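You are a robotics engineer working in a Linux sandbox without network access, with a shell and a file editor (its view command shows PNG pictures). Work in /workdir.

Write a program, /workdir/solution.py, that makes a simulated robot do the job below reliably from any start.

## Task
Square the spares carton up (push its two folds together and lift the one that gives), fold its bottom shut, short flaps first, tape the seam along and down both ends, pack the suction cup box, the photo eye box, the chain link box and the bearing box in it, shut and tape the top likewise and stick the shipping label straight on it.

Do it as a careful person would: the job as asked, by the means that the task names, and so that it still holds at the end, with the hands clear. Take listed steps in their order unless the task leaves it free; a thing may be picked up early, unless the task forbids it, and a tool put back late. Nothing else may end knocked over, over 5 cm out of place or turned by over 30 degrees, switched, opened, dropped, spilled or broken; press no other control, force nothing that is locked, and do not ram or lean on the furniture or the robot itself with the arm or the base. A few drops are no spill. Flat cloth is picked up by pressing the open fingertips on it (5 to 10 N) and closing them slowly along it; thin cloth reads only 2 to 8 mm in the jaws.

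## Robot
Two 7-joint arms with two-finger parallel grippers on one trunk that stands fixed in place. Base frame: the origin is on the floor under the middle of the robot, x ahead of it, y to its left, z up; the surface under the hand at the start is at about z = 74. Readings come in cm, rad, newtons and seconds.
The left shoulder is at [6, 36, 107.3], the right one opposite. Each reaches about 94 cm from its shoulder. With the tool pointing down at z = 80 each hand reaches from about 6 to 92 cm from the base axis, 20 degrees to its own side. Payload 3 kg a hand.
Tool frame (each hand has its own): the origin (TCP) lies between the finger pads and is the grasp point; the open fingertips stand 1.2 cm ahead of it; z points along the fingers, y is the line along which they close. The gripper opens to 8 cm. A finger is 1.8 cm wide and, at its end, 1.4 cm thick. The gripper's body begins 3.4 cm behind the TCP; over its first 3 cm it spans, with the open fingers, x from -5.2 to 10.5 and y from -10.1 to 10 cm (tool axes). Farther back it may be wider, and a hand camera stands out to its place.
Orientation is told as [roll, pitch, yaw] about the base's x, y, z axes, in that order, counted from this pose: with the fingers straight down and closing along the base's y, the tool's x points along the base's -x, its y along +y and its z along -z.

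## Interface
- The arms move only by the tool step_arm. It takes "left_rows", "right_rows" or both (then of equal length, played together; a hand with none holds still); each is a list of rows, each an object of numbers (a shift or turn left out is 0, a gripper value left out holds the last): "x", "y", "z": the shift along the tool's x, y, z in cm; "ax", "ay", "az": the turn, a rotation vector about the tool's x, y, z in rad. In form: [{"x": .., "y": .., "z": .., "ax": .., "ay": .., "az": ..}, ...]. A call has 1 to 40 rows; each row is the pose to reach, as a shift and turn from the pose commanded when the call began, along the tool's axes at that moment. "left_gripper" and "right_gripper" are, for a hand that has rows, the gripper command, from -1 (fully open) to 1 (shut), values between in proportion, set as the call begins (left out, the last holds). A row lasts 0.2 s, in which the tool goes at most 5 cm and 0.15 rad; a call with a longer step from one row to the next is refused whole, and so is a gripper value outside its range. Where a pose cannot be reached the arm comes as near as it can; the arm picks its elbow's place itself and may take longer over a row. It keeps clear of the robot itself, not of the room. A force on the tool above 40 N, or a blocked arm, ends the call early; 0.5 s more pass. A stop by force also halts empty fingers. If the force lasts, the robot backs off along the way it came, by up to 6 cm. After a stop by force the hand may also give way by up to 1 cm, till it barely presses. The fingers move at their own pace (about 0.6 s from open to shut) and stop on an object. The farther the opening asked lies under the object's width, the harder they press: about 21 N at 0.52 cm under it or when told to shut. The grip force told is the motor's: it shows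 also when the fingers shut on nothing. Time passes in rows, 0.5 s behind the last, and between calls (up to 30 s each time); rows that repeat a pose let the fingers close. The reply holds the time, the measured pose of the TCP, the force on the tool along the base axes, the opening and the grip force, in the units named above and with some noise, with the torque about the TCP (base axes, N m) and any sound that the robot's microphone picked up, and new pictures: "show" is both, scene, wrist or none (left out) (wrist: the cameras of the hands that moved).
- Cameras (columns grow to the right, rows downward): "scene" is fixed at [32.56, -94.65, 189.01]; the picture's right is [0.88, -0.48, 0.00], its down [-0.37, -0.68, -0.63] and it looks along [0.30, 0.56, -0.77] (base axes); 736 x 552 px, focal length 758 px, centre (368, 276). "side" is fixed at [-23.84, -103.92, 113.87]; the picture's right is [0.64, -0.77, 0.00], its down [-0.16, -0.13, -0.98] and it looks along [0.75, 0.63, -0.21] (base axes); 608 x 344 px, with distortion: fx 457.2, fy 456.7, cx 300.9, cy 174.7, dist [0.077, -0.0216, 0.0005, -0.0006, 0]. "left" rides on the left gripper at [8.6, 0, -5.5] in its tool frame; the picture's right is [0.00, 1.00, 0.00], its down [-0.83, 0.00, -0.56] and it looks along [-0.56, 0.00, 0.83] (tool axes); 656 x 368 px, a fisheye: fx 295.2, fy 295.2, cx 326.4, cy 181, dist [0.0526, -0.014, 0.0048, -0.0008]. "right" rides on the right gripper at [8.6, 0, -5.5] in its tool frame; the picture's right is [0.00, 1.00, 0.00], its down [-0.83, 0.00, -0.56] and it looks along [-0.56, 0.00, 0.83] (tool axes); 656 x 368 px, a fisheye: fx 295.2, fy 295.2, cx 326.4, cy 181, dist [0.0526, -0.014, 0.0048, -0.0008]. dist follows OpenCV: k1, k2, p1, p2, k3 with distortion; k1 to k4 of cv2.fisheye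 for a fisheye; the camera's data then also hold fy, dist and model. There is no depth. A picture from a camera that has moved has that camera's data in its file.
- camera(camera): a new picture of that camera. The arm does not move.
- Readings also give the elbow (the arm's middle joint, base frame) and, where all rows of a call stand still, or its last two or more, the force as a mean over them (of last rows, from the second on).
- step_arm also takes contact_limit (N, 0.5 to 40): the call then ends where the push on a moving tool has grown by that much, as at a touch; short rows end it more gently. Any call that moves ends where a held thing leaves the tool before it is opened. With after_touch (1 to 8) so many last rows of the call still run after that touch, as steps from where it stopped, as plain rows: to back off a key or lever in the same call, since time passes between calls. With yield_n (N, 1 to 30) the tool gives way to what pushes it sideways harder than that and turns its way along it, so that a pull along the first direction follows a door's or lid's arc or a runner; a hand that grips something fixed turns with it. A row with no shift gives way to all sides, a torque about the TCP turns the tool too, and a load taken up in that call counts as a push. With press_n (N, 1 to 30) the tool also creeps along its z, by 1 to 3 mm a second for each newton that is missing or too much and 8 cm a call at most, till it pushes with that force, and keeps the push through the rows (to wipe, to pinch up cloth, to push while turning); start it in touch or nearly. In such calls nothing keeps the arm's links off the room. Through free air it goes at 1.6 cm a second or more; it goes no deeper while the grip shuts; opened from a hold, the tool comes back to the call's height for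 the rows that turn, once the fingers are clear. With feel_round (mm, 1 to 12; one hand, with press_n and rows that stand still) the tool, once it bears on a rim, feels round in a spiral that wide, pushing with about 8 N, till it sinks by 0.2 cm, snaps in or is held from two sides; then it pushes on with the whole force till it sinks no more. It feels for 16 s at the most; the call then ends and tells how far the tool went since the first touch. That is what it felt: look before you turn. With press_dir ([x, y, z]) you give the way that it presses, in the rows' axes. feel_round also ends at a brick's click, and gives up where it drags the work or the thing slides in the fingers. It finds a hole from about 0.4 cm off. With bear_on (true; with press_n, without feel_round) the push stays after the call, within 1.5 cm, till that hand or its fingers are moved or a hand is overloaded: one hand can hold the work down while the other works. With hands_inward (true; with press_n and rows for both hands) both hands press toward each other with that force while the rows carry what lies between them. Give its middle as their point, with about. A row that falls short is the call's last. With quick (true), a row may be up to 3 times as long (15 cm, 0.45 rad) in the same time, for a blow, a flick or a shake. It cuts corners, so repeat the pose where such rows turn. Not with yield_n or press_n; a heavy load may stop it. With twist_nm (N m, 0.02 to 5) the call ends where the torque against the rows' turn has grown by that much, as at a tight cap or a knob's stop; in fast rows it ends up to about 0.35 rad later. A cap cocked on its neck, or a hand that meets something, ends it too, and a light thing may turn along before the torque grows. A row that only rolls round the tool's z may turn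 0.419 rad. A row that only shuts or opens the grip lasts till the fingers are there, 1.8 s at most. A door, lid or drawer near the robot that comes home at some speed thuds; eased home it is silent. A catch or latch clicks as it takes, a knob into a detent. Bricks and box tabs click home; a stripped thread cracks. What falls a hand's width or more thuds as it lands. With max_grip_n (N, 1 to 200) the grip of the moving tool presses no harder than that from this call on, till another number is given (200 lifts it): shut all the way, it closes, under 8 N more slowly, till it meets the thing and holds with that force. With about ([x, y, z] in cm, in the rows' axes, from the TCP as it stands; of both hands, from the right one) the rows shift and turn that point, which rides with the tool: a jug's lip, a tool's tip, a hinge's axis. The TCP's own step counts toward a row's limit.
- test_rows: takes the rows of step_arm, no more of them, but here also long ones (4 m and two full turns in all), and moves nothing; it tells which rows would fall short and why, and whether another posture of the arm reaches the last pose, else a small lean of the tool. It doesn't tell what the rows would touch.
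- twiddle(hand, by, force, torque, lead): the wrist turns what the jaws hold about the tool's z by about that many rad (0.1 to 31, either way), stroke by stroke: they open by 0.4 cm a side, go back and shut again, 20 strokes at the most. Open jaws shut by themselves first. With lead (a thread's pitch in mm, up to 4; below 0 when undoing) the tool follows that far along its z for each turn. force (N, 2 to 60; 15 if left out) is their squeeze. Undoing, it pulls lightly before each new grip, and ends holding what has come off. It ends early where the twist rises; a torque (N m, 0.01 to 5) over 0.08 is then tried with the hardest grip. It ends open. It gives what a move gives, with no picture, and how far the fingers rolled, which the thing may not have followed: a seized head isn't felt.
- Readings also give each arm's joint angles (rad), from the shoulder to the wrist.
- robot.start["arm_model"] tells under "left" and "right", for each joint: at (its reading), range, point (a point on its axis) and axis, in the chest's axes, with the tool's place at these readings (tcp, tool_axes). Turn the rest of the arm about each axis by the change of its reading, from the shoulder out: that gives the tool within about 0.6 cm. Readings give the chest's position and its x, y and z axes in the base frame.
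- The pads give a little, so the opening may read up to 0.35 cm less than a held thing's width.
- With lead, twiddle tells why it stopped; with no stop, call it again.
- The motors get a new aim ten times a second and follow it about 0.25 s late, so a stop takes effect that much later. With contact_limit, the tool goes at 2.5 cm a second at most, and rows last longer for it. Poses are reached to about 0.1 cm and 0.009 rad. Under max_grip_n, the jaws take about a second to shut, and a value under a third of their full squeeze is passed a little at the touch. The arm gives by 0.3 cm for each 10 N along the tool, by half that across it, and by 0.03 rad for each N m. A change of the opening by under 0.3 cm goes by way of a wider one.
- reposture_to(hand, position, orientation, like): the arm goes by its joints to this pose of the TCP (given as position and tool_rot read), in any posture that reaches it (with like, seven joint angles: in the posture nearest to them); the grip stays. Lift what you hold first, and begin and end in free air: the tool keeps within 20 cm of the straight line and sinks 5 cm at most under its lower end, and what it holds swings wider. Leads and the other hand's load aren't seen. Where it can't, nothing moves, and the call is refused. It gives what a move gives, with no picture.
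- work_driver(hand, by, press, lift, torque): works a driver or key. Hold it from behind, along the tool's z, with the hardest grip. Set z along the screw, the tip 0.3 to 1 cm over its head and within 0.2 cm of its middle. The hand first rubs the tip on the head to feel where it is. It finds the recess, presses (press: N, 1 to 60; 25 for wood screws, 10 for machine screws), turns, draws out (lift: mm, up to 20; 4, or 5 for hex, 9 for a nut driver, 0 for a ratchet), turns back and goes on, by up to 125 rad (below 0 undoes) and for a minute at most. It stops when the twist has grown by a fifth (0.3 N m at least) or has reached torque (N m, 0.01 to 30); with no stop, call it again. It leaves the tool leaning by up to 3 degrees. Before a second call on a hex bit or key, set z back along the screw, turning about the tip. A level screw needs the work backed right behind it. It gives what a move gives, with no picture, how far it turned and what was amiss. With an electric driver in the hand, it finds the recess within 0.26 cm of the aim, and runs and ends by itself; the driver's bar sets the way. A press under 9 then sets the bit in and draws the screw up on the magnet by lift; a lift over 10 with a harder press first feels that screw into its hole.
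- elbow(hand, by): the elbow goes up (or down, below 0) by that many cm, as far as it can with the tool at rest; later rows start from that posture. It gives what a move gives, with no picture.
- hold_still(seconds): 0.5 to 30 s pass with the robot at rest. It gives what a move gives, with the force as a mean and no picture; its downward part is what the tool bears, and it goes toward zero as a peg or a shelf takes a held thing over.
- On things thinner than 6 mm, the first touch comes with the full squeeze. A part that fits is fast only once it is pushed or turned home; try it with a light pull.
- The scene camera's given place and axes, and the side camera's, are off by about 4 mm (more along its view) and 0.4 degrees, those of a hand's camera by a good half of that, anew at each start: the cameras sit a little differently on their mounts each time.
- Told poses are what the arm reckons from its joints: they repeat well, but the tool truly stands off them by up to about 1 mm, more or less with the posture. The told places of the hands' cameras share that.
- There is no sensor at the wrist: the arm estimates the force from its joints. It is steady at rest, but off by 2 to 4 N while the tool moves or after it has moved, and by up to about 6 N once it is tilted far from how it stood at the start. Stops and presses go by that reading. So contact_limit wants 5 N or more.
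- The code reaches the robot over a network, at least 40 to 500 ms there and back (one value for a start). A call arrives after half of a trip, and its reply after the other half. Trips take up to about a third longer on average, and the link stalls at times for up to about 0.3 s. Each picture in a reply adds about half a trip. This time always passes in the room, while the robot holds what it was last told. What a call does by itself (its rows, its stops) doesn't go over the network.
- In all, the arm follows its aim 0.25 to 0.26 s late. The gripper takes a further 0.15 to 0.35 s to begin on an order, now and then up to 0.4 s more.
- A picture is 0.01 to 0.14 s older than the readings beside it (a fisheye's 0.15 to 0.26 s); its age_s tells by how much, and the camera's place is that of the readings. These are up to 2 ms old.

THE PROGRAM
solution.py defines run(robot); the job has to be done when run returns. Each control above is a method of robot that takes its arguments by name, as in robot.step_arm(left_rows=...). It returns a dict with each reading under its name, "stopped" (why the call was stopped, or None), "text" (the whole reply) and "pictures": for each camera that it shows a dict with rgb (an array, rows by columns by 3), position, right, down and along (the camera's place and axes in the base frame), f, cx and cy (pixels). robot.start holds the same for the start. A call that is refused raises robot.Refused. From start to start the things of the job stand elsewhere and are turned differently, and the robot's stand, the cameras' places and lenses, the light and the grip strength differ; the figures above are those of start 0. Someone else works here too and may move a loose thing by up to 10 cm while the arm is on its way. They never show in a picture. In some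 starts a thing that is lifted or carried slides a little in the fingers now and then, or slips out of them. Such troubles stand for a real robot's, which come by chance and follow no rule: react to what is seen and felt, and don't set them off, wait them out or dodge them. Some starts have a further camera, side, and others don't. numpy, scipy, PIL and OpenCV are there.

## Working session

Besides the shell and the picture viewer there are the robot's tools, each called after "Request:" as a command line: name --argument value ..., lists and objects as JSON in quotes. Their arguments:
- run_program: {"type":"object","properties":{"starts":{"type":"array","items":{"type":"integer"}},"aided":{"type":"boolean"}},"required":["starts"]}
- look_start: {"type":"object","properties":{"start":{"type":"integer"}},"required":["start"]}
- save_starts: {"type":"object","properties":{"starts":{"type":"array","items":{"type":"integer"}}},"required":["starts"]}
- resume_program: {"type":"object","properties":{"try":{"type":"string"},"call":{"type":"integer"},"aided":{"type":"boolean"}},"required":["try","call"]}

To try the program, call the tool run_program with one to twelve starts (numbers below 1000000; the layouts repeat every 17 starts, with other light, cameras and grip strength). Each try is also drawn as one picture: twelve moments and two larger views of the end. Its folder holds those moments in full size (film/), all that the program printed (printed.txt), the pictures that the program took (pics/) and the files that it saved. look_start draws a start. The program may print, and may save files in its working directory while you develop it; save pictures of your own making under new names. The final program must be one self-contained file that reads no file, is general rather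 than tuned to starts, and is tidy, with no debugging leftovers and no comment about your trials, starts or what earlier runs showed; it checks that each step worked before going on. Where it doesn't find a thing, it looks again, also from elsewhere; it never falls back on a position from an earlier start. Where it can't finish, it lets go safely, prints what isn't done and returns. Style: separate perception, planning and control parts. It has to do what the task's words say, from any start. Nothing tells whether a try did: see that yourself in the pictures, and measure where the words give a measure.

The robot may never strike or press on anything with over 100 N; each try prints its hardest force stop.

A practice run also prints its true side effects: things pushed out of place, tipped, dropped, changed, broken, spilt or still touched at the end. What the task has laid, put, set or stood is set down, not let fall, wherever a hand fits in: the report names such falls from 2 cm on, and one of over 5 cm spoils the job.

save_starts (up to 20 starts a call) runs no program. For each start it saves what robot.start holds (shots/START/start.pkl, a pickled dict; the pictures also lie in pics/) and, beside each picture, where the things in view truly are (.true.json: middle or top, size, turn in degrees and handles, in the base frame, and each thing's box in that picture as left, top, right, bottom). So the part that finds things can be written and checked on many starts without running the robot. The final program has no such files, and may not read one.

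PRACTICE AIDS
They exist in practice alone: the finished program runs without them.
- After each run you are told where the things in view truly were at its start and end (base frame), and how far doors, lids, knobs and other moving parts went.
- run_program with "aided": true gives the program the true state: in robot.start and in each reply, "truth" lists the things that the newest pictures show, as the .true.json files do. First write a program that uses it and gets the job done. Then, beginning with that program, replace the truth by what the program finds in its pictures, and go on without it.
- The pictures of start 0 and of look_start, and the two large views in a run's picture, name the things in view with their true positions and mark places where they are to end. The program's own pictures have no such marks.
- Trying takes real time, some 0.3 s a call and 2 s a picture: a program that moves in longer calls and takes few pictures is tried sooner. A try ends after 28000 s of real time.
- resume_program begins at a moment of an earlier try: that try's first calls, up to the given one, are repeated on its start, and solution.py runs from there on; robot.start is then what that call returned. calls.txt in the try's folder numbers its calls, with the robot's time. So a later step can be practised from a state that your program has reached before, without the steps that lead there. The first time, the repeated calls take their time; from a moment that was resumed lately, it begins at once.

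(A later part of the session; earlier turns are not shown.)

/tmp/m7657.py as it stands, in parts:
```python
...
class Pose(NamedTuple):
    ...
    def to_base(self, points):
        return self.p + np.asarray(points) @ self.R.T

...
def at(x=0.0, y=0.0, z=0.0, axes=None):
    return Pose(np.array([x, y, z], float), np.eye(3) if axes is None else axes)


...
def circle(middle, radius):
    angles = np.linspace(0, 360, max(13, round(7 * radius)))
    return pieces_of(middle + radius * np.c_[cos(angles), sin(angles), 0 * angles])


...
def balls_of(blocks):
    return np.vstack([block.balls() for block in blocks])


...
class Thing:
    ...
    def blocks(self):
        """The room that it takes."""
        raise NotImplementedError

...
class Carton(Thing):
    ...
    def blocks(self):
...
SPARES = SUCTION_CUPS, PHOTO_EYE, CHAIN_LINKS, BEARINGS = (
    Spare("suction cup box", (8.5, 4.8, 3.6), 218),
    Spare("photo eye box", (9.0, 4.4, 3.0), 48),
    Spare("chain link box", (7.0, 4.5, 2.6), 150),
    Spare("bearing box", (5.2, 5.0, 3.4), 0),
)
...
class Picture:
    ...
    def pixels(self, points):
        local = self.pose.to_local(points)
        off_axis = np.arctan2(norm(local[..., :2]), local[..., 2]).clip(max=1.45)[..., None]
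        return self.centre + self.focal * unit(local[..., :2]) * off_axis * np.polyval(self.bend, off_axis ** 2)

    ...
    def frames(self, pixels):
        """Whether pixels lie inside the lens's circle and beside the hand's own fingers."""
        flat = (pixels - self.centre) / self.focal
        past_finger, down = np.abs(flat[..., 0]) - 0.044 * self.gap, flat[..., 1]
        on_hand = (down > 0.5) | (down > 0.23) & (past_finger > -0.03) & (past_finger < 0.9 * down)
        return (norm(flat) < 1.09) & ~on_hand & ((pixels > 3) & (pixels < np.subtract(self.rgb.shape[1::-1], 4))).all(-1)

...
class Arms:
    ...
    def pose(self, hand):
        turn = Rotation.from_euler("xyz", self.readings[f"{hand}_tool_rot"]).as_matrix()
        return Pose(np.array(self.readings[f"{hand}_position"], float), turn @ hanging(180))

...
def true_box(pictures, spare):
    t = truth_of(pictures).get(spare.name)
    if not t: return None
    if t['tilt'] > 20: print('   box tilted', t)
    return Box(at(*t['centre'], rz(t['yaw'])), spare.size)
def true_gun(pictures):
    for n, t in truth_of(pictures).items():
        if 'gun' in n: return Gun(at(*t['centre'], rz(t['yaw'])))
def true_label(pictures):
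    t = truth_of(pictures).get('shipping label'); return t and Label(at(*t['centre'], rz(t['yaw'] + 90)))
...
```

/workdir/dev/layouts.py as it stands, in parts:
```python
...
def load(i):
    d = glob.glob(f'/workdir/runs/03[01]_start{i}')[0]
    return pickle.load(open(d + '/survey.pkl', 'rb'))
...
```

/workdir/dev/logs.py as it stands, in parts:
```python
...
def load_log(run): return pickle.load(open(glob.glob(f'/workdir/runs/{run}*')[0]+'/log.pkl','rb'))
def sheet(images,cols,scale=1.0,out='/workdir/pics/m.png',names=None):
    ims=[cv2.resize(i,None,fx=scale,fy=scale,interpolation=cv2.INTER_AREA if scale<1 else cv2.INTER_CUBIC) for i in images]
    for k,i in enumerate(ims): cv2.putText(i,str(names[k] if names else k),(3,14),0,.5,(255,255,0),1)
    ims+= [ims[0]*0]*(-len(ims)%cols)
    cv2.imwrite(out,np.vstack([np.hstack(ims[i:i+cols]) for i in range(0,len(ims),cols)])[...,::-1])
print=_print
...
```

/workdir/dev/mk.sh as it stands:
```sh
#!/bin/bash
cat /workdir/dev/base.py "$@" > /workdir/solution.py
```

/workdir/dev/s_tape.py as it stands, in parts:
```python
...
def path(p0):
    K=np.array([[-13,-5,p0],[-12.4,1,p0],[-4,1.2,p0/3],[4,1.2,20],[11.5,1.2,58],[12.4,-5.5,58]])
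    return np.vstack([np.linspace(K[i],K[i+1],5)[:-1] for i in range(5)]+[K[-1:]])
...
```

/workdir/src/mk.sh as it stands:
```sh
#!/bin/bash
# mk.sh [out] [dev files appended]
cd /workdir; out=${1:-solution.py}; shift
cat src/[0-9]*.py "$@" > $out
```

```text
truly, at the start (base frame, cm): spares carton middle [67.6, -36.3, 74.2], turned -94.0 degrees; suction cup box middle [93.6, -24.8, 75.8], turned 33.0 degrees; spares carton inside top [63.2, -36.0, 81.8], turned -94.0 degrees; photo eye box middle [66.1, -2.1, 75.5], turned 112.0 degrees; chain link box middle [74.7, -15.6, 75.3], turned -135.0 degrees; bearing box middle [64.0, -13.1, 75.7], turned -52.0 degrees; shipping label middle [85.9, -7.2, 81.5], turned -100.0 degrees; spares carton front bottom flap middle [58.7, -35.7, 74.2], turned to 0.0 degrees (shut 90.0, open 0.0); spares carton left bottom flap middle [59.4, -32.2, 74.8], turned to 0.0 degrees (shut 90.0, open 0.0); spares carton back bottom flap middle [57.8, -50.7, 75.1], turned to 0.0 degrees (shut 90.0, open 0.0); spares carton right bottom flap middle [57.9, -54.2, 74.4], turned to -0.0 degrees (shut 90.0, open 0.0); spares carton left wall middle [67.8, -32.8, 74.8], turned to 2.0 degrees (shut 90.0, open 0.0); spares carton back wall middle [66.6, -51.2, 75.1], turned to 178.0 degrees (shut 90.0, open 0.0); spares carton right wall middle [66.4, -54.8, 74.4], turned to 2.0 degrees (shut 90.0, open 0.0); spares carton left top flap middle [76.3, -33.3, 74.8], turned to 0.0 degrees (shut 90.0, open 0.0); spares carton front top flap middle [76.5, -36.9, 74.2], turned to 0.0 degrees (shut 90.0, open 0.0)
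truly, at the end (base frame, cm): spares carton middle [67.6, -36.3, 74.2], turned -94.0 degrees; suction cup box middle [93.6, -24.8, 75.8], turned 33.0 degrees; spares carton inside top [63.2, -36.0, 81.8], turned -94.0 degrees; photo eye box middle [66.1, -2.1, 75.5], turned 112.0 degrees; chain link box middle [74.7, -15.6, 75.3], turned -135.0 degrees; bearing box middle [64.0, -13.1, 75.7], turned -52.0 degrees; shipping label middle [85.9, -7.2, 81.5], turned -100.0 degrees; spares carton back bottom flap middle [57.8, -50.7, 75.1], turned to 0.0 degrees (shut 90.0, open 0.0); spares carton right bottom flap middle [57.9, -54.2, 74.4], turned to -0.0 degrees (shut 90.0, open 0.0); spares carton back wall middle [66.6, -51.2, 75.1], turned to 178.0 degrees (shut 90.0, open 0.0); spares carton right wall middle [66.4, -54.8, 74.4], turned to 2.0 degrees (shut 90.0, open 0.0); spares carton back top flap middle [75.5, -51.8, 75.1], turned to 0.0 degrees (shut 90.0, open 0.0); spares carton right top flap middle [74.9, -55.3, 74.4], turned to -0.0 degrees (shut 90.0, open 0.0); spares carton front bottom flap middle [58.7, -35.7, 74.2], turned to 0.0 degrees (shut 90.0, open 0.0); red tape gun middle [74.5, -70.2, 76.9], turned 16.0 degrees; spares carton left bottom flap middle [59.4, -32.2, 74.8], turned to 0.0 degrees (shut 90.0, open 0.0)
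truly, parts that move: spares carton front bottom flap turns from 90 (shut) to 0 (open) degrees: 0 at the start, 0 to 0 on the way, 0 at the end; spares carton left bottom flap turns from 90 (shut) to 0 (open) degrees: 0 at the start, 0 to 0 on the way, 0 at the end; spares carton back bottom flap turns from 90 (shut) to 0 (open) degrees: 0 at the start, 0 to 0 on the way, 0 at the end; spares carton right bottom flap turns from 90 (shut) to 0 (open) degrees: -0 at the start, -0 to -0 on the way, -0 at the end; spares carton left wall turns from 90 (shut) to 0 (open) degrees: 2 at the start, 2 to 2 on the way, 2 at the end; spares carton back wall turns from 90 (shut) to 0 (open) degrees: 178 at the start, 178 to 178 on the way, 178 at the end; spares carton right wall turns from 90 (shut) to 0 (open) degrees: 2 at the start, 2 to 2 on the way, 2 at the end; spares carton left top flap turns from 90 (shut) to 0 (open) degrees: 0 at the start, 0 to 0 on the way, 0 at the end
DONE clock 51 calls 34 pics 7 real 42 cpu 5

start 24: the program ran to its end; ended at 48 s after 35 calls; force stops 0; side effects: none; picture: runs/051_start24/film.png
truly, at the start (base frame, cm): spares carton middle [72.5, -34.5, 74.2], turned -90.0 degrees; suction cup box middle [75.5, -6.7, 75.8], turned -112.0 degrees; spares carton inside top [68.0, -34.5, 81.8], turned -90.0 degrees; photo eye box middle [80.5, 4.3, 75.5], turned -114.0 degrees; chain link box middle [73.2, -16.8, 75.3], turned -27.0 degrees; bearing box middle [88.1, -19.8, 75.7], turned 85.0 degrees; shipping label middle [86.5, -9.0, 81.5], turned -90.0 degrees; spares carton front bottom flap middle [63.6, -34.5, 74.2], turned to 0.0 degrees (shut 90.0, open 0.0); spares carton back bottom flap middle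 [63.6, -49.5, 75.1], turned to 0.0 degrees (shut 90.0, open 0.0); spares carton left bottom flap middle [64.0, -31.0, 74.8], turned to 0.0 degrees (shut 90.0, open 0.0); spares carton right bottom flap middle [64.0, -53.0, 74.4], turned to -0.0 degrees (shut 90.0, open 0.0); spares carton left wall middle [72.5, -31.0, 74.8], turned to 2.0 degrees (shut 90.0, open 0.0); spares carton back wall middle [72.5, -49.5, 75.1], turned to 178.0 degrees (shut 90.0, open 0.0); spares carton right wall middle [72.5, -53.0, 74.4], turned to 2.0 degrees (shut 90.0, open 0.0)
truly, at the end (base frame, cm): spares carton middle [72.5, -34.5, 74.2], turned -90.0 degrees; suction cup box middle [75.5, -6.7, 75.8], turned -112.0 degrees; spares carton inside top [68.0, -34.5, 81.8], turned -90.0 degrees; photo eye box middle [80.5, 4.3, 75.5], turned -114.0 degrees; chain link box middle [73.2, -16.8, 75.3], turned -27.0 degrees; bearing box middle [88.1, -19.8, 75.7], turned 85.0 degrees; shipping label middle [86.5, -9.0, 81.5], turned -90.0 degrees; spares carton back bottom flap middle [63.6, -49.5, 75.1], turned to 0.0 degrees (shut 90.0, open 0.0); spares carton right bottom flap middle [64.0, -53.0, 74.4], turned to -0.0 degrees (shut 90.0, open 0.0); spares carton back wall middle [72.5, -49.5, 75.1], turned to 178.0 degrees (shut 90.0, open 0.0); spares carton right wall middle [72.5, -53.0, 74.4], turned to 2.0 degrees (shut 90.0, open 0.0); spares carton front bottom flap middle [63.6, -34.5, 74.2], turned to 0.0 degrees (shut 90.0, open 0.0); spares carton left bottom flap middle [64.0, -31.0, 74.8], turned to 0.0 degrees (shut 90.0, open 0.0); spares carton right top flap middle [81.0, -53.0, 74.4], turned to -0.0 degrees (shut 90.0, open 0.0); spares carton back top flap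 middle [81.4, -49.5, 75.1], turned to 0.0 degrees (shut 90.0, open 0.0)
truly, parts that move: spares carton front bottom flap turns from 90 (shut) to 0 (open) degrees: 0 at the start, 0 to 0 on the way, 0 at the end; spares carton back bottom flap turns from 90 (shut) to 0 (open) degrees: 0 at the start, 0 to 0 on the way, 0 at the end; spares carton left bottom flap turns from 90 (shut) to 0 (open) degrees: 0 at the start, 0 to 0 on the way, 0 at the end; spares carton right bottom flap turns from 90 (shut) to 0 (open) degrees: -0 at the start, -0 to -0 on the way, -0 at the end; spares carton left wall turns from 90 (shut) to 0 (open) degrees: 2 at the start, 2 to 2 on the way, 2 at the end; spares carton back wall turns from 90 (shut) to 0 (open) degrees: 178 at the start, 178 to 178 on the way, 178 at the end; spares carton right wall turns from 90 (shut) to 0 (open) degrees: 2 at the start, 2 to 2 on the way, 2 at the end; spares carton back top flap turns from 90 (shut) to 0 (open) degrees: 0 at the start, 0 to 0 on the way, 0 at the end
DONE clock 48 calls 35 pics 7 real 40 cpu 5

start 25: the program ran to its end; ended at 47 s after 35 calls; force stops 0; side effects: none; picture: runs/051_start25/film.png
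truly, at the start (base frame, cm): spares carton middle [72.5, -29.5, 74.2], turned -90.0 degrees; suction cup box middle [63.6, -14.7, 75.8], turned 179.0 degrees; spares carton inside top [68.0, -29.5, 81.8], turned -90.0 degrees; photo eye box middle [59.1, 1.8, 75.5], turned -64.0 degrees; chain link box middle [73.4, -11.4, 75.3], turned 48.0 degrees; bearing box middle [74.5, -2.9, 75.7], turned -14.0 degrees; shipping label middle [86.5, -4.0, 81.5], turned -90.0 degrees; spares carton front bottom flap middle [63.6, -29.5, 74.2], turned to 0.0 degrees (shut 90.0, open 0.0); spares carton left bottom flap middle [64.0, -26.0, 74.8], turned to 0.0 degrees (shut 90.0, open 0.0); spares carton back bottom flap middle [63.6, -44.5, 75.1], turned to 0.0 degrees (shut 90.0, open 0.0); spares carton right bottom flap middle [64.0, -48.0, 74.4], turned to -0.0 degrees (shut 90.0, open 0.0); spares carton left wall middle [72.5, -26.0, 74.8], turned to 2.0 degrees (shut 90.0, open 0.0); spares carton back wall middle [72.5, -44.5, 75.1], turned to 178.0 degrees (shut 90.0, open 0.0); spares carton right wall middle [72.5, -48.0, 74.4], turned to 2.0 degrees (shut 90.0, open 0.0); spares carton left top flap middle [81.0, -26.0, 74.8], turned to 0.0 degrees (shut 90.0, open 0.0); spares carton front top flap middle [81.4, -29.5, 74.2], turned to 0.0 degrees (shut 90.0, open 0.0)
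truly, at the end (base frame, cm): spares carton middle [72.5, -29.5, 74.2], turned -90.0 degrees; suction cup box middle [63.6, -14.7, 75.8], turned 179.0 degrees; spares carton inside top [68.0, -29.5, 81.8], turned -90.0 degrees; photo eye box middle [59.1, 1.8, 75.5], turned -64.0 degrees; chain link box middle [73.4, -11.4, 75.3], turned 48.0 degrees; bearing box middle [74.5, -2.9, 75.7], turned -14.0 degrees; shipping label middle [86.5, -4.0, 81.5], turned -90.0 degrees; spares carton right bottom flap middle [64.0, -48.0, 74.4], turned to -0.0 degrees (shut 90.0, open 0.0); spares carton back bottom flap middle [63.6, -44.5, 75.1], turned to 0.0 degrees (shut 90.0, open 0.0); spares carton right wall middle [72.5, -48.0, 74.4], turned to 2.0 degrees (shut 90.0, open 0.0); spares carton back wall middle [72.5, -44.5, 75.1], turned to 178.0 degrees (shut 90.0, open 0.0); red tape gun middle [75.4, -70.6, 76.9], turned 10.0 degrees
truly, parts that move: spares carton front bottom flap turns from 90 (shut) to 0 (open) degrees: 0 at the start, 0 to 0 on the way, 0 at the end; spares carton left bottom flap turns from 90 (shut) to 0 (open) degrees: 0 at the start, 0 to 0 on the way, 0 at the end; spares carton back bottom flap turns from 90 (shut) to 0 (open) degrees: 0 at the start, 0 to 0 on the way, 0 at the end; spares carton right bottom flap turns from 90 (shut) to 0 (open) degrees: -0 at the start, -0 to -0 on the way, -0 at the end; spares carton left wall turns from 90 (shut) to 0 (open) degrees: 2 at the start, 2 to 2 on the way, 2 at the end; spares carton back wall turns from 90 (shut) to 0 (open) degrees: 178 at the start, 178 to 178 on the way, 178 at the end; spares carton right wall turns from 90 (shut) to 0 (open) degrees: 2 at the start, 2 to 2 on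 the way, 2 at the end; spares carton left top flap turns from 90 (shut) to 0 (open) degrees: 0 at the start, 0 to 0 on the way, 0 at the end
DONE clock 47 calls 35 pics 7 real 38 cpu 5

start 26: the program ran to its end; ended at 56 s after 34 calls; force stops 0; side effects: none; picture: runs/051_start26/film.png
truly, at the start (base frame, cm): spares carton middle [67.6, -17.3, 74.2], turned -64.0 degrees; suction cup box middle [68.4, 23.1, 75.8], turned 84.0 degrees; spares carton inside top [63.6, -19.3, 81.8], turned -64.0 degrees; photo eye box middle [61.5, 21.6, 75.5], turned 85.0 degrees; chain link box middle [71.0, 8.3, 75.3], turned 150.0 degrees; bearing box middle [77.5, 23.3, 75.7], turned 38.0 degrees; shipping label middle [89.0, 14.4, 81.5], turned -87.0 degrees; spares carton back bottom flap middle [66.2, -34.7, 75.1], turned to 0.0 degrees (shut 90.0, open 0.0); spares carton front bottom flap middle [59.6, -21.2, 74.2], turned to 0.0 degrees (shut 90.0, open 0.0); spares carton left bottom flap middle [58.4, -17.9, 74.8], turned to 0.0 degrees (shut 90.0, open 0.0); spares carton right bottom flap middle [68.1, -37.6, 74.4], turned to -0.0 degrees (shut 90.0, open 0.0); spares carton back wall middle [74.2, -30.8, 75.1], turned to 178.0 degrees (shut 90.0, open 0.0); spares carton left wall middle [66.1, -14.1, 74.8], turned to 2.0 degrees (shut 90.0, open 0.0); spares carton right wall middle [75.8, -33.9, 74.4], turned to 2.0 degrees (shut 90.0, open 0.0); spares carton back top flap middle [82.2, -26.8, 75.1], turned to 0.0 degrees (shut 90.0, open 0.0); spares carton front top flap middle [75.6, -13.4, 74.2], turned to 0.0 degrees (shut 90.0, open 0.0)
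truly, at the end (base frame, cm): spares carton middle [67.6, -17.3, 74.2], turned -64.0 degrees; suction cup box middle [68.4, 23.1, 75.8], turned 84.0 degrees; spares carton inside top [63.6, -19.3, 81.8], turned -64.0 degrees; photo eye box middle [61.5, 21.6, 75.5], turned 85.0 degrees; chain link box middle [71.0, 8.3, 75.3], turned 150.0 degrees; bearing box middle [77.5, 23.3, 75.7], turned 38.0 degrees; shipping label middle [89.0, 14.4, 81.5], turned -87.0 degrees; spares carton right bottom flap middle [68.1, -37.6, 74.4], turned to -0.0 degrees (shut 90.0, open 0.0); spares carton back bottom flap middle [66.2, -34.7, 75.1], turned to 0.0 degrees (shut 90.0, open 0.0)
truly, parts that move: spares carton back bottom flap turns from 90 (shut) to 0 (open) degrees: 0 at the start, 0 to 0 on the way, 0 at the end; spares carton front bottom flap turns from 90 (shut) to 0 (open) degrees: 0 at the start, 0 to 0 on the way, 0 at the end; spares carton left bottom flap turns from 90 (shut) to 0 (open) degrees: 0 at the start, 0 to 0 on the way, 0 at the end; spares carton right bottom flap turns from 90 (shut) to 0 (open) degrees: -0 at the start, -0 to -0 on the way, -0 at the end; spares carton back wall turns from 90 (shut) to 0 (open) degrees: 178 at the start, 178 to 178 on the way, 178 at the end; spares carton left wall turns from 90 (shut) to 0 (open) degrees: 2 at the start, 2 to 2 on the way, 2 at the end; spares carton right wall turns from 90 (shut) to 0 (open) degrees: 2 at the start, 2 to 2 on the way, 2 at the end; spares carton back top flap turns from 90 (shut) to 0 (open) degrees: 0 at the start, 0 to 0 on the way, 0 at the end
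DONE clock 56 calls 34 pics 7 real 42 cpu 3

start 27: the program ran to its end; ended at 51 s after 33 calls; force stops 0; side effects: none; picture: runs/051_start27/film.png
truly, at the start (base frame, cm): spares carton middle [69.0, -26.5, 74.2], turned -84.0 degrees; suction cup box middle [70.6, -3.1, 75.8], turned -108.0 degrees; spares carton inside top [64.6, -27.0, 81.8], turned -84.0 degrees; photo eye box middle [73.4, 20.1, 75.5], turned -110.0 degrees; chain link box middle [91.0, -12.3, 75.3], turned 51.0 degrees; bearing box middle [58.4, -9.2, 75.7], turned -30.0 degrees; shipping label middle [89.5, 3.2, 81.5], turned -117.0 degrees; spares carton back bottom flap middle [61.8, -42.3, 75.1], turned to 0.0 degrees (shut 90.0, open 0.0); spares carton front bottom flap middle [60.2, -27.4, 74.2], turned to 0.0 degrees (shut 90.0, open 0.0); spares carton right bottom flap middle [62.5, -45.8, 74.4], turned to -0.0 degrees (shut 90.0, open 0.0); spares carton back wall middle [70.6, -41.4, 75.1], turned to 178.0 degrees (shut 90.0, open 0.0); spares carton left bottom flap middle [60.2, -23.9, 74.8], turned to 0.0 degrees (shut 90.0, open 0.0); spares carton right wall middle [71.0, -44.9, 74.4], turned to 2.0 degrees (shut 90.0, open 0.0); spares carton left wall middle [68.7, -23.0, 74.8], turned to 2.0 degrees (shut 90.0, open 0.0); spares carton back top flap middle [79.5, -40.4, 75.1], turned to 0.0 degrees (shut 90.0, open 0.0); spares carton right top flap middle [79.4, -44.0, 74.4], turned to -0.0 degrees (shut 90.0, open 0.0)
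truly, at the end (base frame, cm): spares carton middle [69.0, -26.5, 74.2], turned -84.0 degrees; suction cup box middle [70.6, -3.1, 75.8], turned -108.0 degrees; spares carton inside top [64.6, -27.0, 81.8], turned -84.0 degrees; photo eye box middle [73.4, 20.1, 75.5], turned -110.0 degrees; chain link box middle [91.0, -12.3, 75.3], turned 51.0 degrees; bearing box middle [58.4, -9.2, 75.7], turned -30.0 degrees; shipping label middle [89.5, 3.2, 81.5], turned -117.0 degrees; spares carton right bottom flap middle [62.5, -45.8, 74.4], turned to -0.0 degrees (shut 90.0, open 0.0); spares carton back bottom flap middle [61.8, -42.3, 75.1], turned to 0.0 degrees (shut 90.0, open 0.0); spares carton right wall middle [71.0, -44.9, 74.4], turned to 2.0 degrees (shut 90.0, open 0.0); spares carton back wall middle [70.6, -41.4, 75.1], turned to 178.0 degrees (shut 90.0, open 0.0); red tape gun middle [78.6, -64.9, 76.9], turned 8.0 degrees
truly, parts that move: spares carton back bottom flap turns from 90 (shut) to 0 (open) degrees: 0 at the start, 0 to 0 on the way, 0 at the end; spares carton front bottom flap turns from 90 (shut) to 0 (open) degrees: 0 at the start, 0 to 0 on the way, 0 at the end; spares carton right bottom flap turns from 90 (shut) to 0 (open) degrees: -0 at the start, -0 to -0 on the way, -0 at the end; spares carton back wall turns from 90 (shut) to 0 (open) degrees: 178 at the start, 178 to 178 on the way, 178 at the end; spares carton left bottom flap turns from 90 (shut) to 0 (open) degrees: 0 at the start, 0 to 0 on the way, 0 at the end; spares carton right wall turns from 90 (shut) to 0 (open) degrees: 2 at the start, 2 to 2 on the way, 2 at the end; spares carton left wall turns from 90 (shut) to 0 (open) degrees: 2 at the start, 2 to 2 on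 the way, 2 at the end; spares carton back top flap turns from 90 (shut) to 0 (open) degrees: 0 at the start, 0 to 0 on the way, 0 at the end
DONE clock 50 calls 33 pics 7 real 42 cpu 6

start 28: the program ran to its end; ended at 55 s after 34 calls; force stops 0; side effects: none; picture: runs/051_start28/film.png
truly, at the start (base frame, cm): spares carton middle [65.8, -13.3, 74.2], turned -81.0 degrees; suction cup box middle [63.2, 10.0, 75.8], turned 8.0 degrees; spares carton inside top [61.4, -14.0, 81.8], turned -81.0 degrees; photo eye box middle [76.2, 8.7, 75.5], turned 68.0 degrees; chain link box middle [61.4, 20.9, 75.3], turned 42.0 degrees; bearing box middle [90.1, -10.8, 75.7], turned 54.0 degrees; shipping label middle [88.7, 12.9, 81.5], turned -115.0 degrees; spares carton front bottom flap middle [57.0, -14.6, 74.2], turned to 0.0 degrees (shut 90.0, open 0.0); spares carton back bottom flap middle [59.4, -29.5, 75.1], turned to 0.0 degrees (shut 90.0, open 0.0); spares carton left bottom flap middle [56.9, -11.1, 74.8], turned to 0.0 degrees (shut 90.0, open 0.0); spares carton right bottom flap middle [60.3, -32.9, 74.4], turned to -0.0 degrees (shut 90.0, open 0.0); spares carton back wall middle [68.1, -28.1, 75.1], turned to 178.0 degrees (shut 90.0, open 0.0); spares carton left wall middle [65.2, -9.8, 74.8], turned to 2.0 degrees (shut 90.0, open 0.0); spares carton right wall middle [68.7, -31.5, 74.4], turned to 2.0 degrees (shut 90.0, open 0.0); spares carton left top flap middle [73.6, -8.5, 74.8], turned to 0.0 degrees (shut 90.0, open 0.0); spares carton front top flap middle [74.6, -11.9, 74.2], turned to 0.0 degrees (shut 90.0, open 0.0)
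truly, at the end (base frame, cm): spares carton middle [65.8, -13.3, 74.2], turned -81.0 degrees; suction cup box middle [63.2, 10.0, 75.8], turned 8.0 degrees; spares carton inside top [61.4, -14.0, 81.8], turned -81.0 degrees; photo eye box middle [76.2, 8.7, 75.5], turned 68.0 degrees; chain link box middle [61.4, 20.9, 75.3], turned 42.0 degrees; bearing box middle [90.1, -10.8, 75.7], turned 54.0 degrees; shipping label middle [88.7, 12.9, 81.5], turned -115.0 degrees; spares carton right bottom flap middle [60.3, -32.9, 74.4], turned to -0.0 degrees (shut 90.0, open 0.0); spares carton back bottom flap middle [59.4, -29.5, 75.1], turned to 0.0 degrees (shut 90.0, open 0.0)
truly, parts that move: spares carton front bottom flap turns from 90 (shut) to 0 (open) degrees: 0 at the start, 0 to 0 on the way, 0 at the end; spares carton back bottom flap turns from 90 (shut) to 0 (open) degrees: 0 at the start, 0 to 0 on the way, 0 at the end; spares carton left bottom flap turns from 90 (shut) to 0 (open) degrees: 0 at the start, 0 to 0 on the way, 0 at the end; spares carton right bottom flap turns from 90 (shut) to 0 (open) degrees: -0 at the start, -0 to -0 on the way, -0 at the end; spares carton back wall turns from 90 (shut) to 0 (open) degrees: 178 at the start, 178 to 178 on the way, 178 at the end; spares carton left wall turns from 90 (shut) to 0 (open) degrees: 2 at the start, 2 to 2 on the way, 2 at the end; spares carton right wall turns from 90 (shut) to 0 (open) degrees: 2 at the start, 2 to 2 on the way, 2 at the end; spares carton left top flap turns from 90 (shut) to 0 (open) degrees: 0 at the start, 0 to 0 on the way, 0 at the end
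DONE clock 54 calls 34 pics 7 real 40 cpu 4
```

```bash
cd /workdir && cat >> dev/logs.py <<'E'
SURVEYS=['048_start11','049_start7','049_start14','049_start2','049_start9']+[f'051_start{i}' for i in range(17,29)]
def survey(run):
    f=f'/workdir/runs/{run}/survey7.pkl'
    if not os.path.exists(f): pickle.dump([a[0] for s,n,a,k,o in load_log(run) if n=='calibrate'][0],open(f,'wb'))
    return pickle.load(open(f,'rb'))
E
cat > /tmp/a.py <<'E'
exec(open('/workdir/dev/logs.py').read())
ims=[];names=[]
for r in SURVEYS:
    P=survey(r)
    if r.startswith('051'): ims+=[P[0].rgb[::-1,::-1].copy(),P[4].rgb[::-1,::-1].copy()]; names+=[r[4:]]*2
sheet(ims,4,0.7,names=names)
E
python3 /tmp/a.py
```

```text
(no output)
```

View /workdir/pics/m.png

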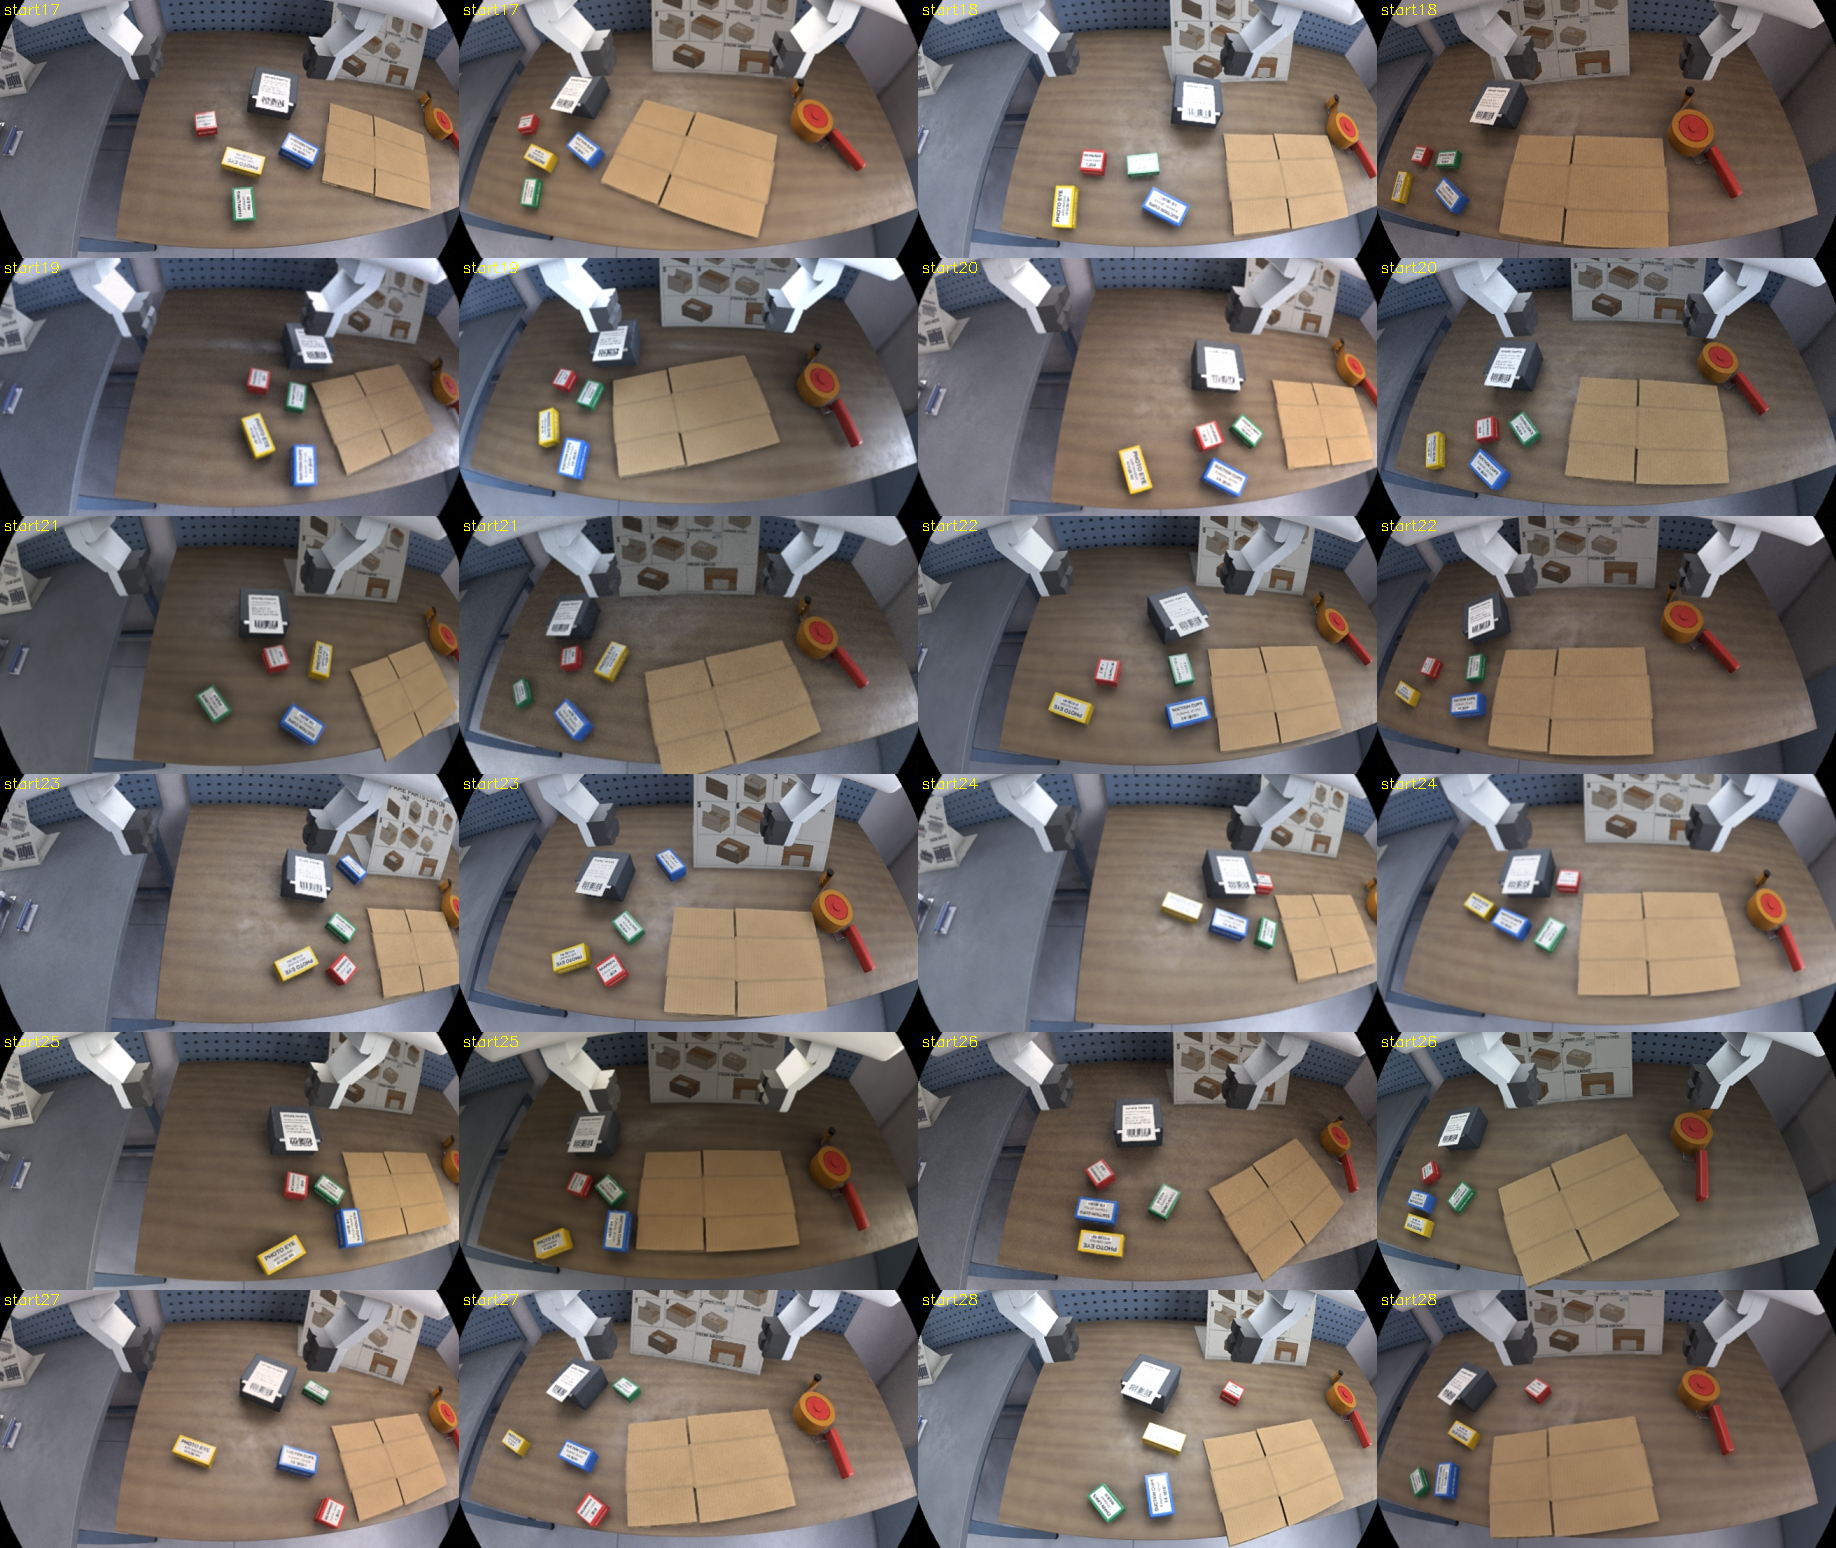

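```bash
cd /workdir && cat > /tmp/a.py <<'E'
exec(open('/workdir/dev/logs.py').read())
ims=[];names=[]
import collections
L=load_log('049_start7')
print(collections.Counter(n for s,n,a,k,o in L))
fb=[a[0][0] for s,n,a,k,o in L if n=='find_box' and len(a[0])==1]
for p in fb[0:12:3]: ims.append(p.rgb[::-1,::-1].copy())
for name in ('find_gun','find_label','find_held_gun'):
    p=[a[0][0] for s,n,a,k,o in L if n==name and len(a[0])==1][0]; ims.append(p.rgb[::-1,::-1].copy())
for p in [a[0][0] for s,n,a,k,o in L if n=='find_packed'][::3]: ims.append(p.rgb[::-1,::-1].copy())
sheet(ims,3,1.0)
E
python3 /tmp/a.py
```

```text
Counter({'pictures': 70, 'track_carton': 23, 'find_box': 20, 'find_carton': 15, 'find_packed': 4, 'find_gun': 2, 'find_held_gun': 2, 'is_taped': 2, 'calibrate': 1, 'find_world': 1, 'find_label': 1})
```

View /workdir/pics/m.png

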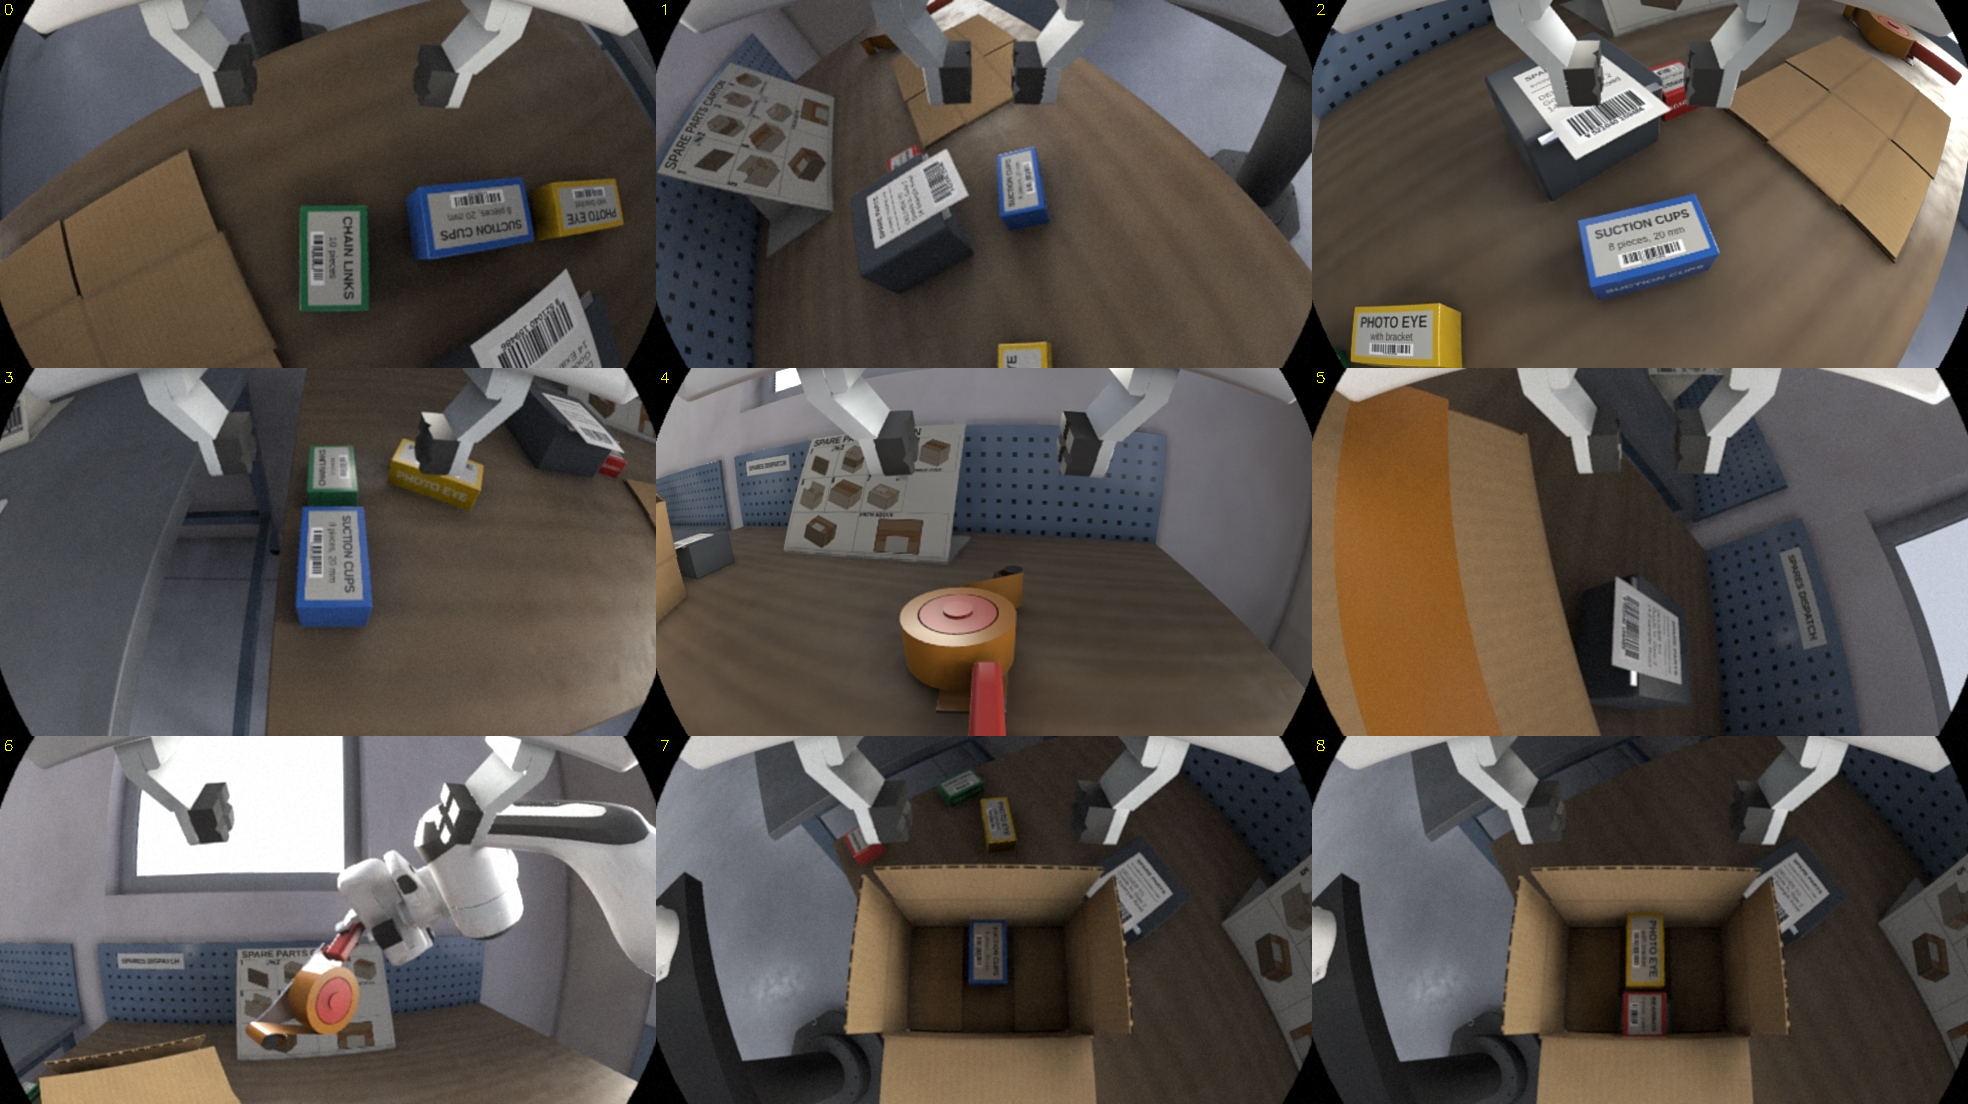

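```bash
cd /workdir && cat > /tmp/a.py <<'E'
exec(open('/workdir/dev/logs.py').read())
def ortho(p,pose,z,hx,hy,res=20):
    ys,xs=np.mgrid[hy:-hy:-1/res,-hx:hx:1/res]
    pts=pose.to_base(np.dstack([xs,ys,0*xs+z])); px=p.pixels(pts).astype(np.float32)
    return cv2.remap(p.rgb,px[...,0],px[...,1],cv2.INTER_CUBIC), p.frames(px).mean()
def grid(im,hx,hy,res=20):
    im=im.copy()
    for x in range(-int(hx),int(hx)+1):
        for y in range(-int(hy),int(hy)+1): cv2.circle(im,(int((x+hx)*res),int((hy-y)*res)),2 if x%5==0 and y%5==0 else 1,(0,255,255),-1)
    return im
G={z:[] for z in (2.45,1.6,-2.7)}; Lb={z:[] for z in (0,-7.5)}; B={s:[] for s in SPARES}
for r in SURVEYS:
    P=survey(r); g=true_gun(P); l=true_label(P)
    for z in G: G[z].append(ortho(P[3],g.pose,z,17,8)[0])
    for z in Lb:
        for k in (1,4,5,6): 
            im,f=ortho(P[k],l.pose@at(2),z,17,8)
            if P[k].frames(P[k].pixels(balls_of(l.blocks())[:,:3])).all(): Lb[z].append(im)
    for s in SPARES:
        b=true_box(P,s); B[s].append(ortho(P[0],b.pose,s.size[2]/2,5.3125,2.5*1.0,32)[0])
av=lambda l: np.median(l,0).astype(np.uint8)
bx=[av(B[s]) for s in SPARES]
ims=[grid(av(v),17,8) for v in G.values()]+[grid(av(v),17,8) for v in Lb.values()]+[np.vstack([np.hstack(bx[:2]),np.hstack(bx[2:])])]
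print([i.shape for i in ims])
sheet(ims,2,1.2)
E
python3 /tmp/a.py
```

```text
[(320, 680, 3), (320, 680, 3), (320, 680, 3), (320, 680, 3), (320, 680, 3), (320, 680, 3)]
```

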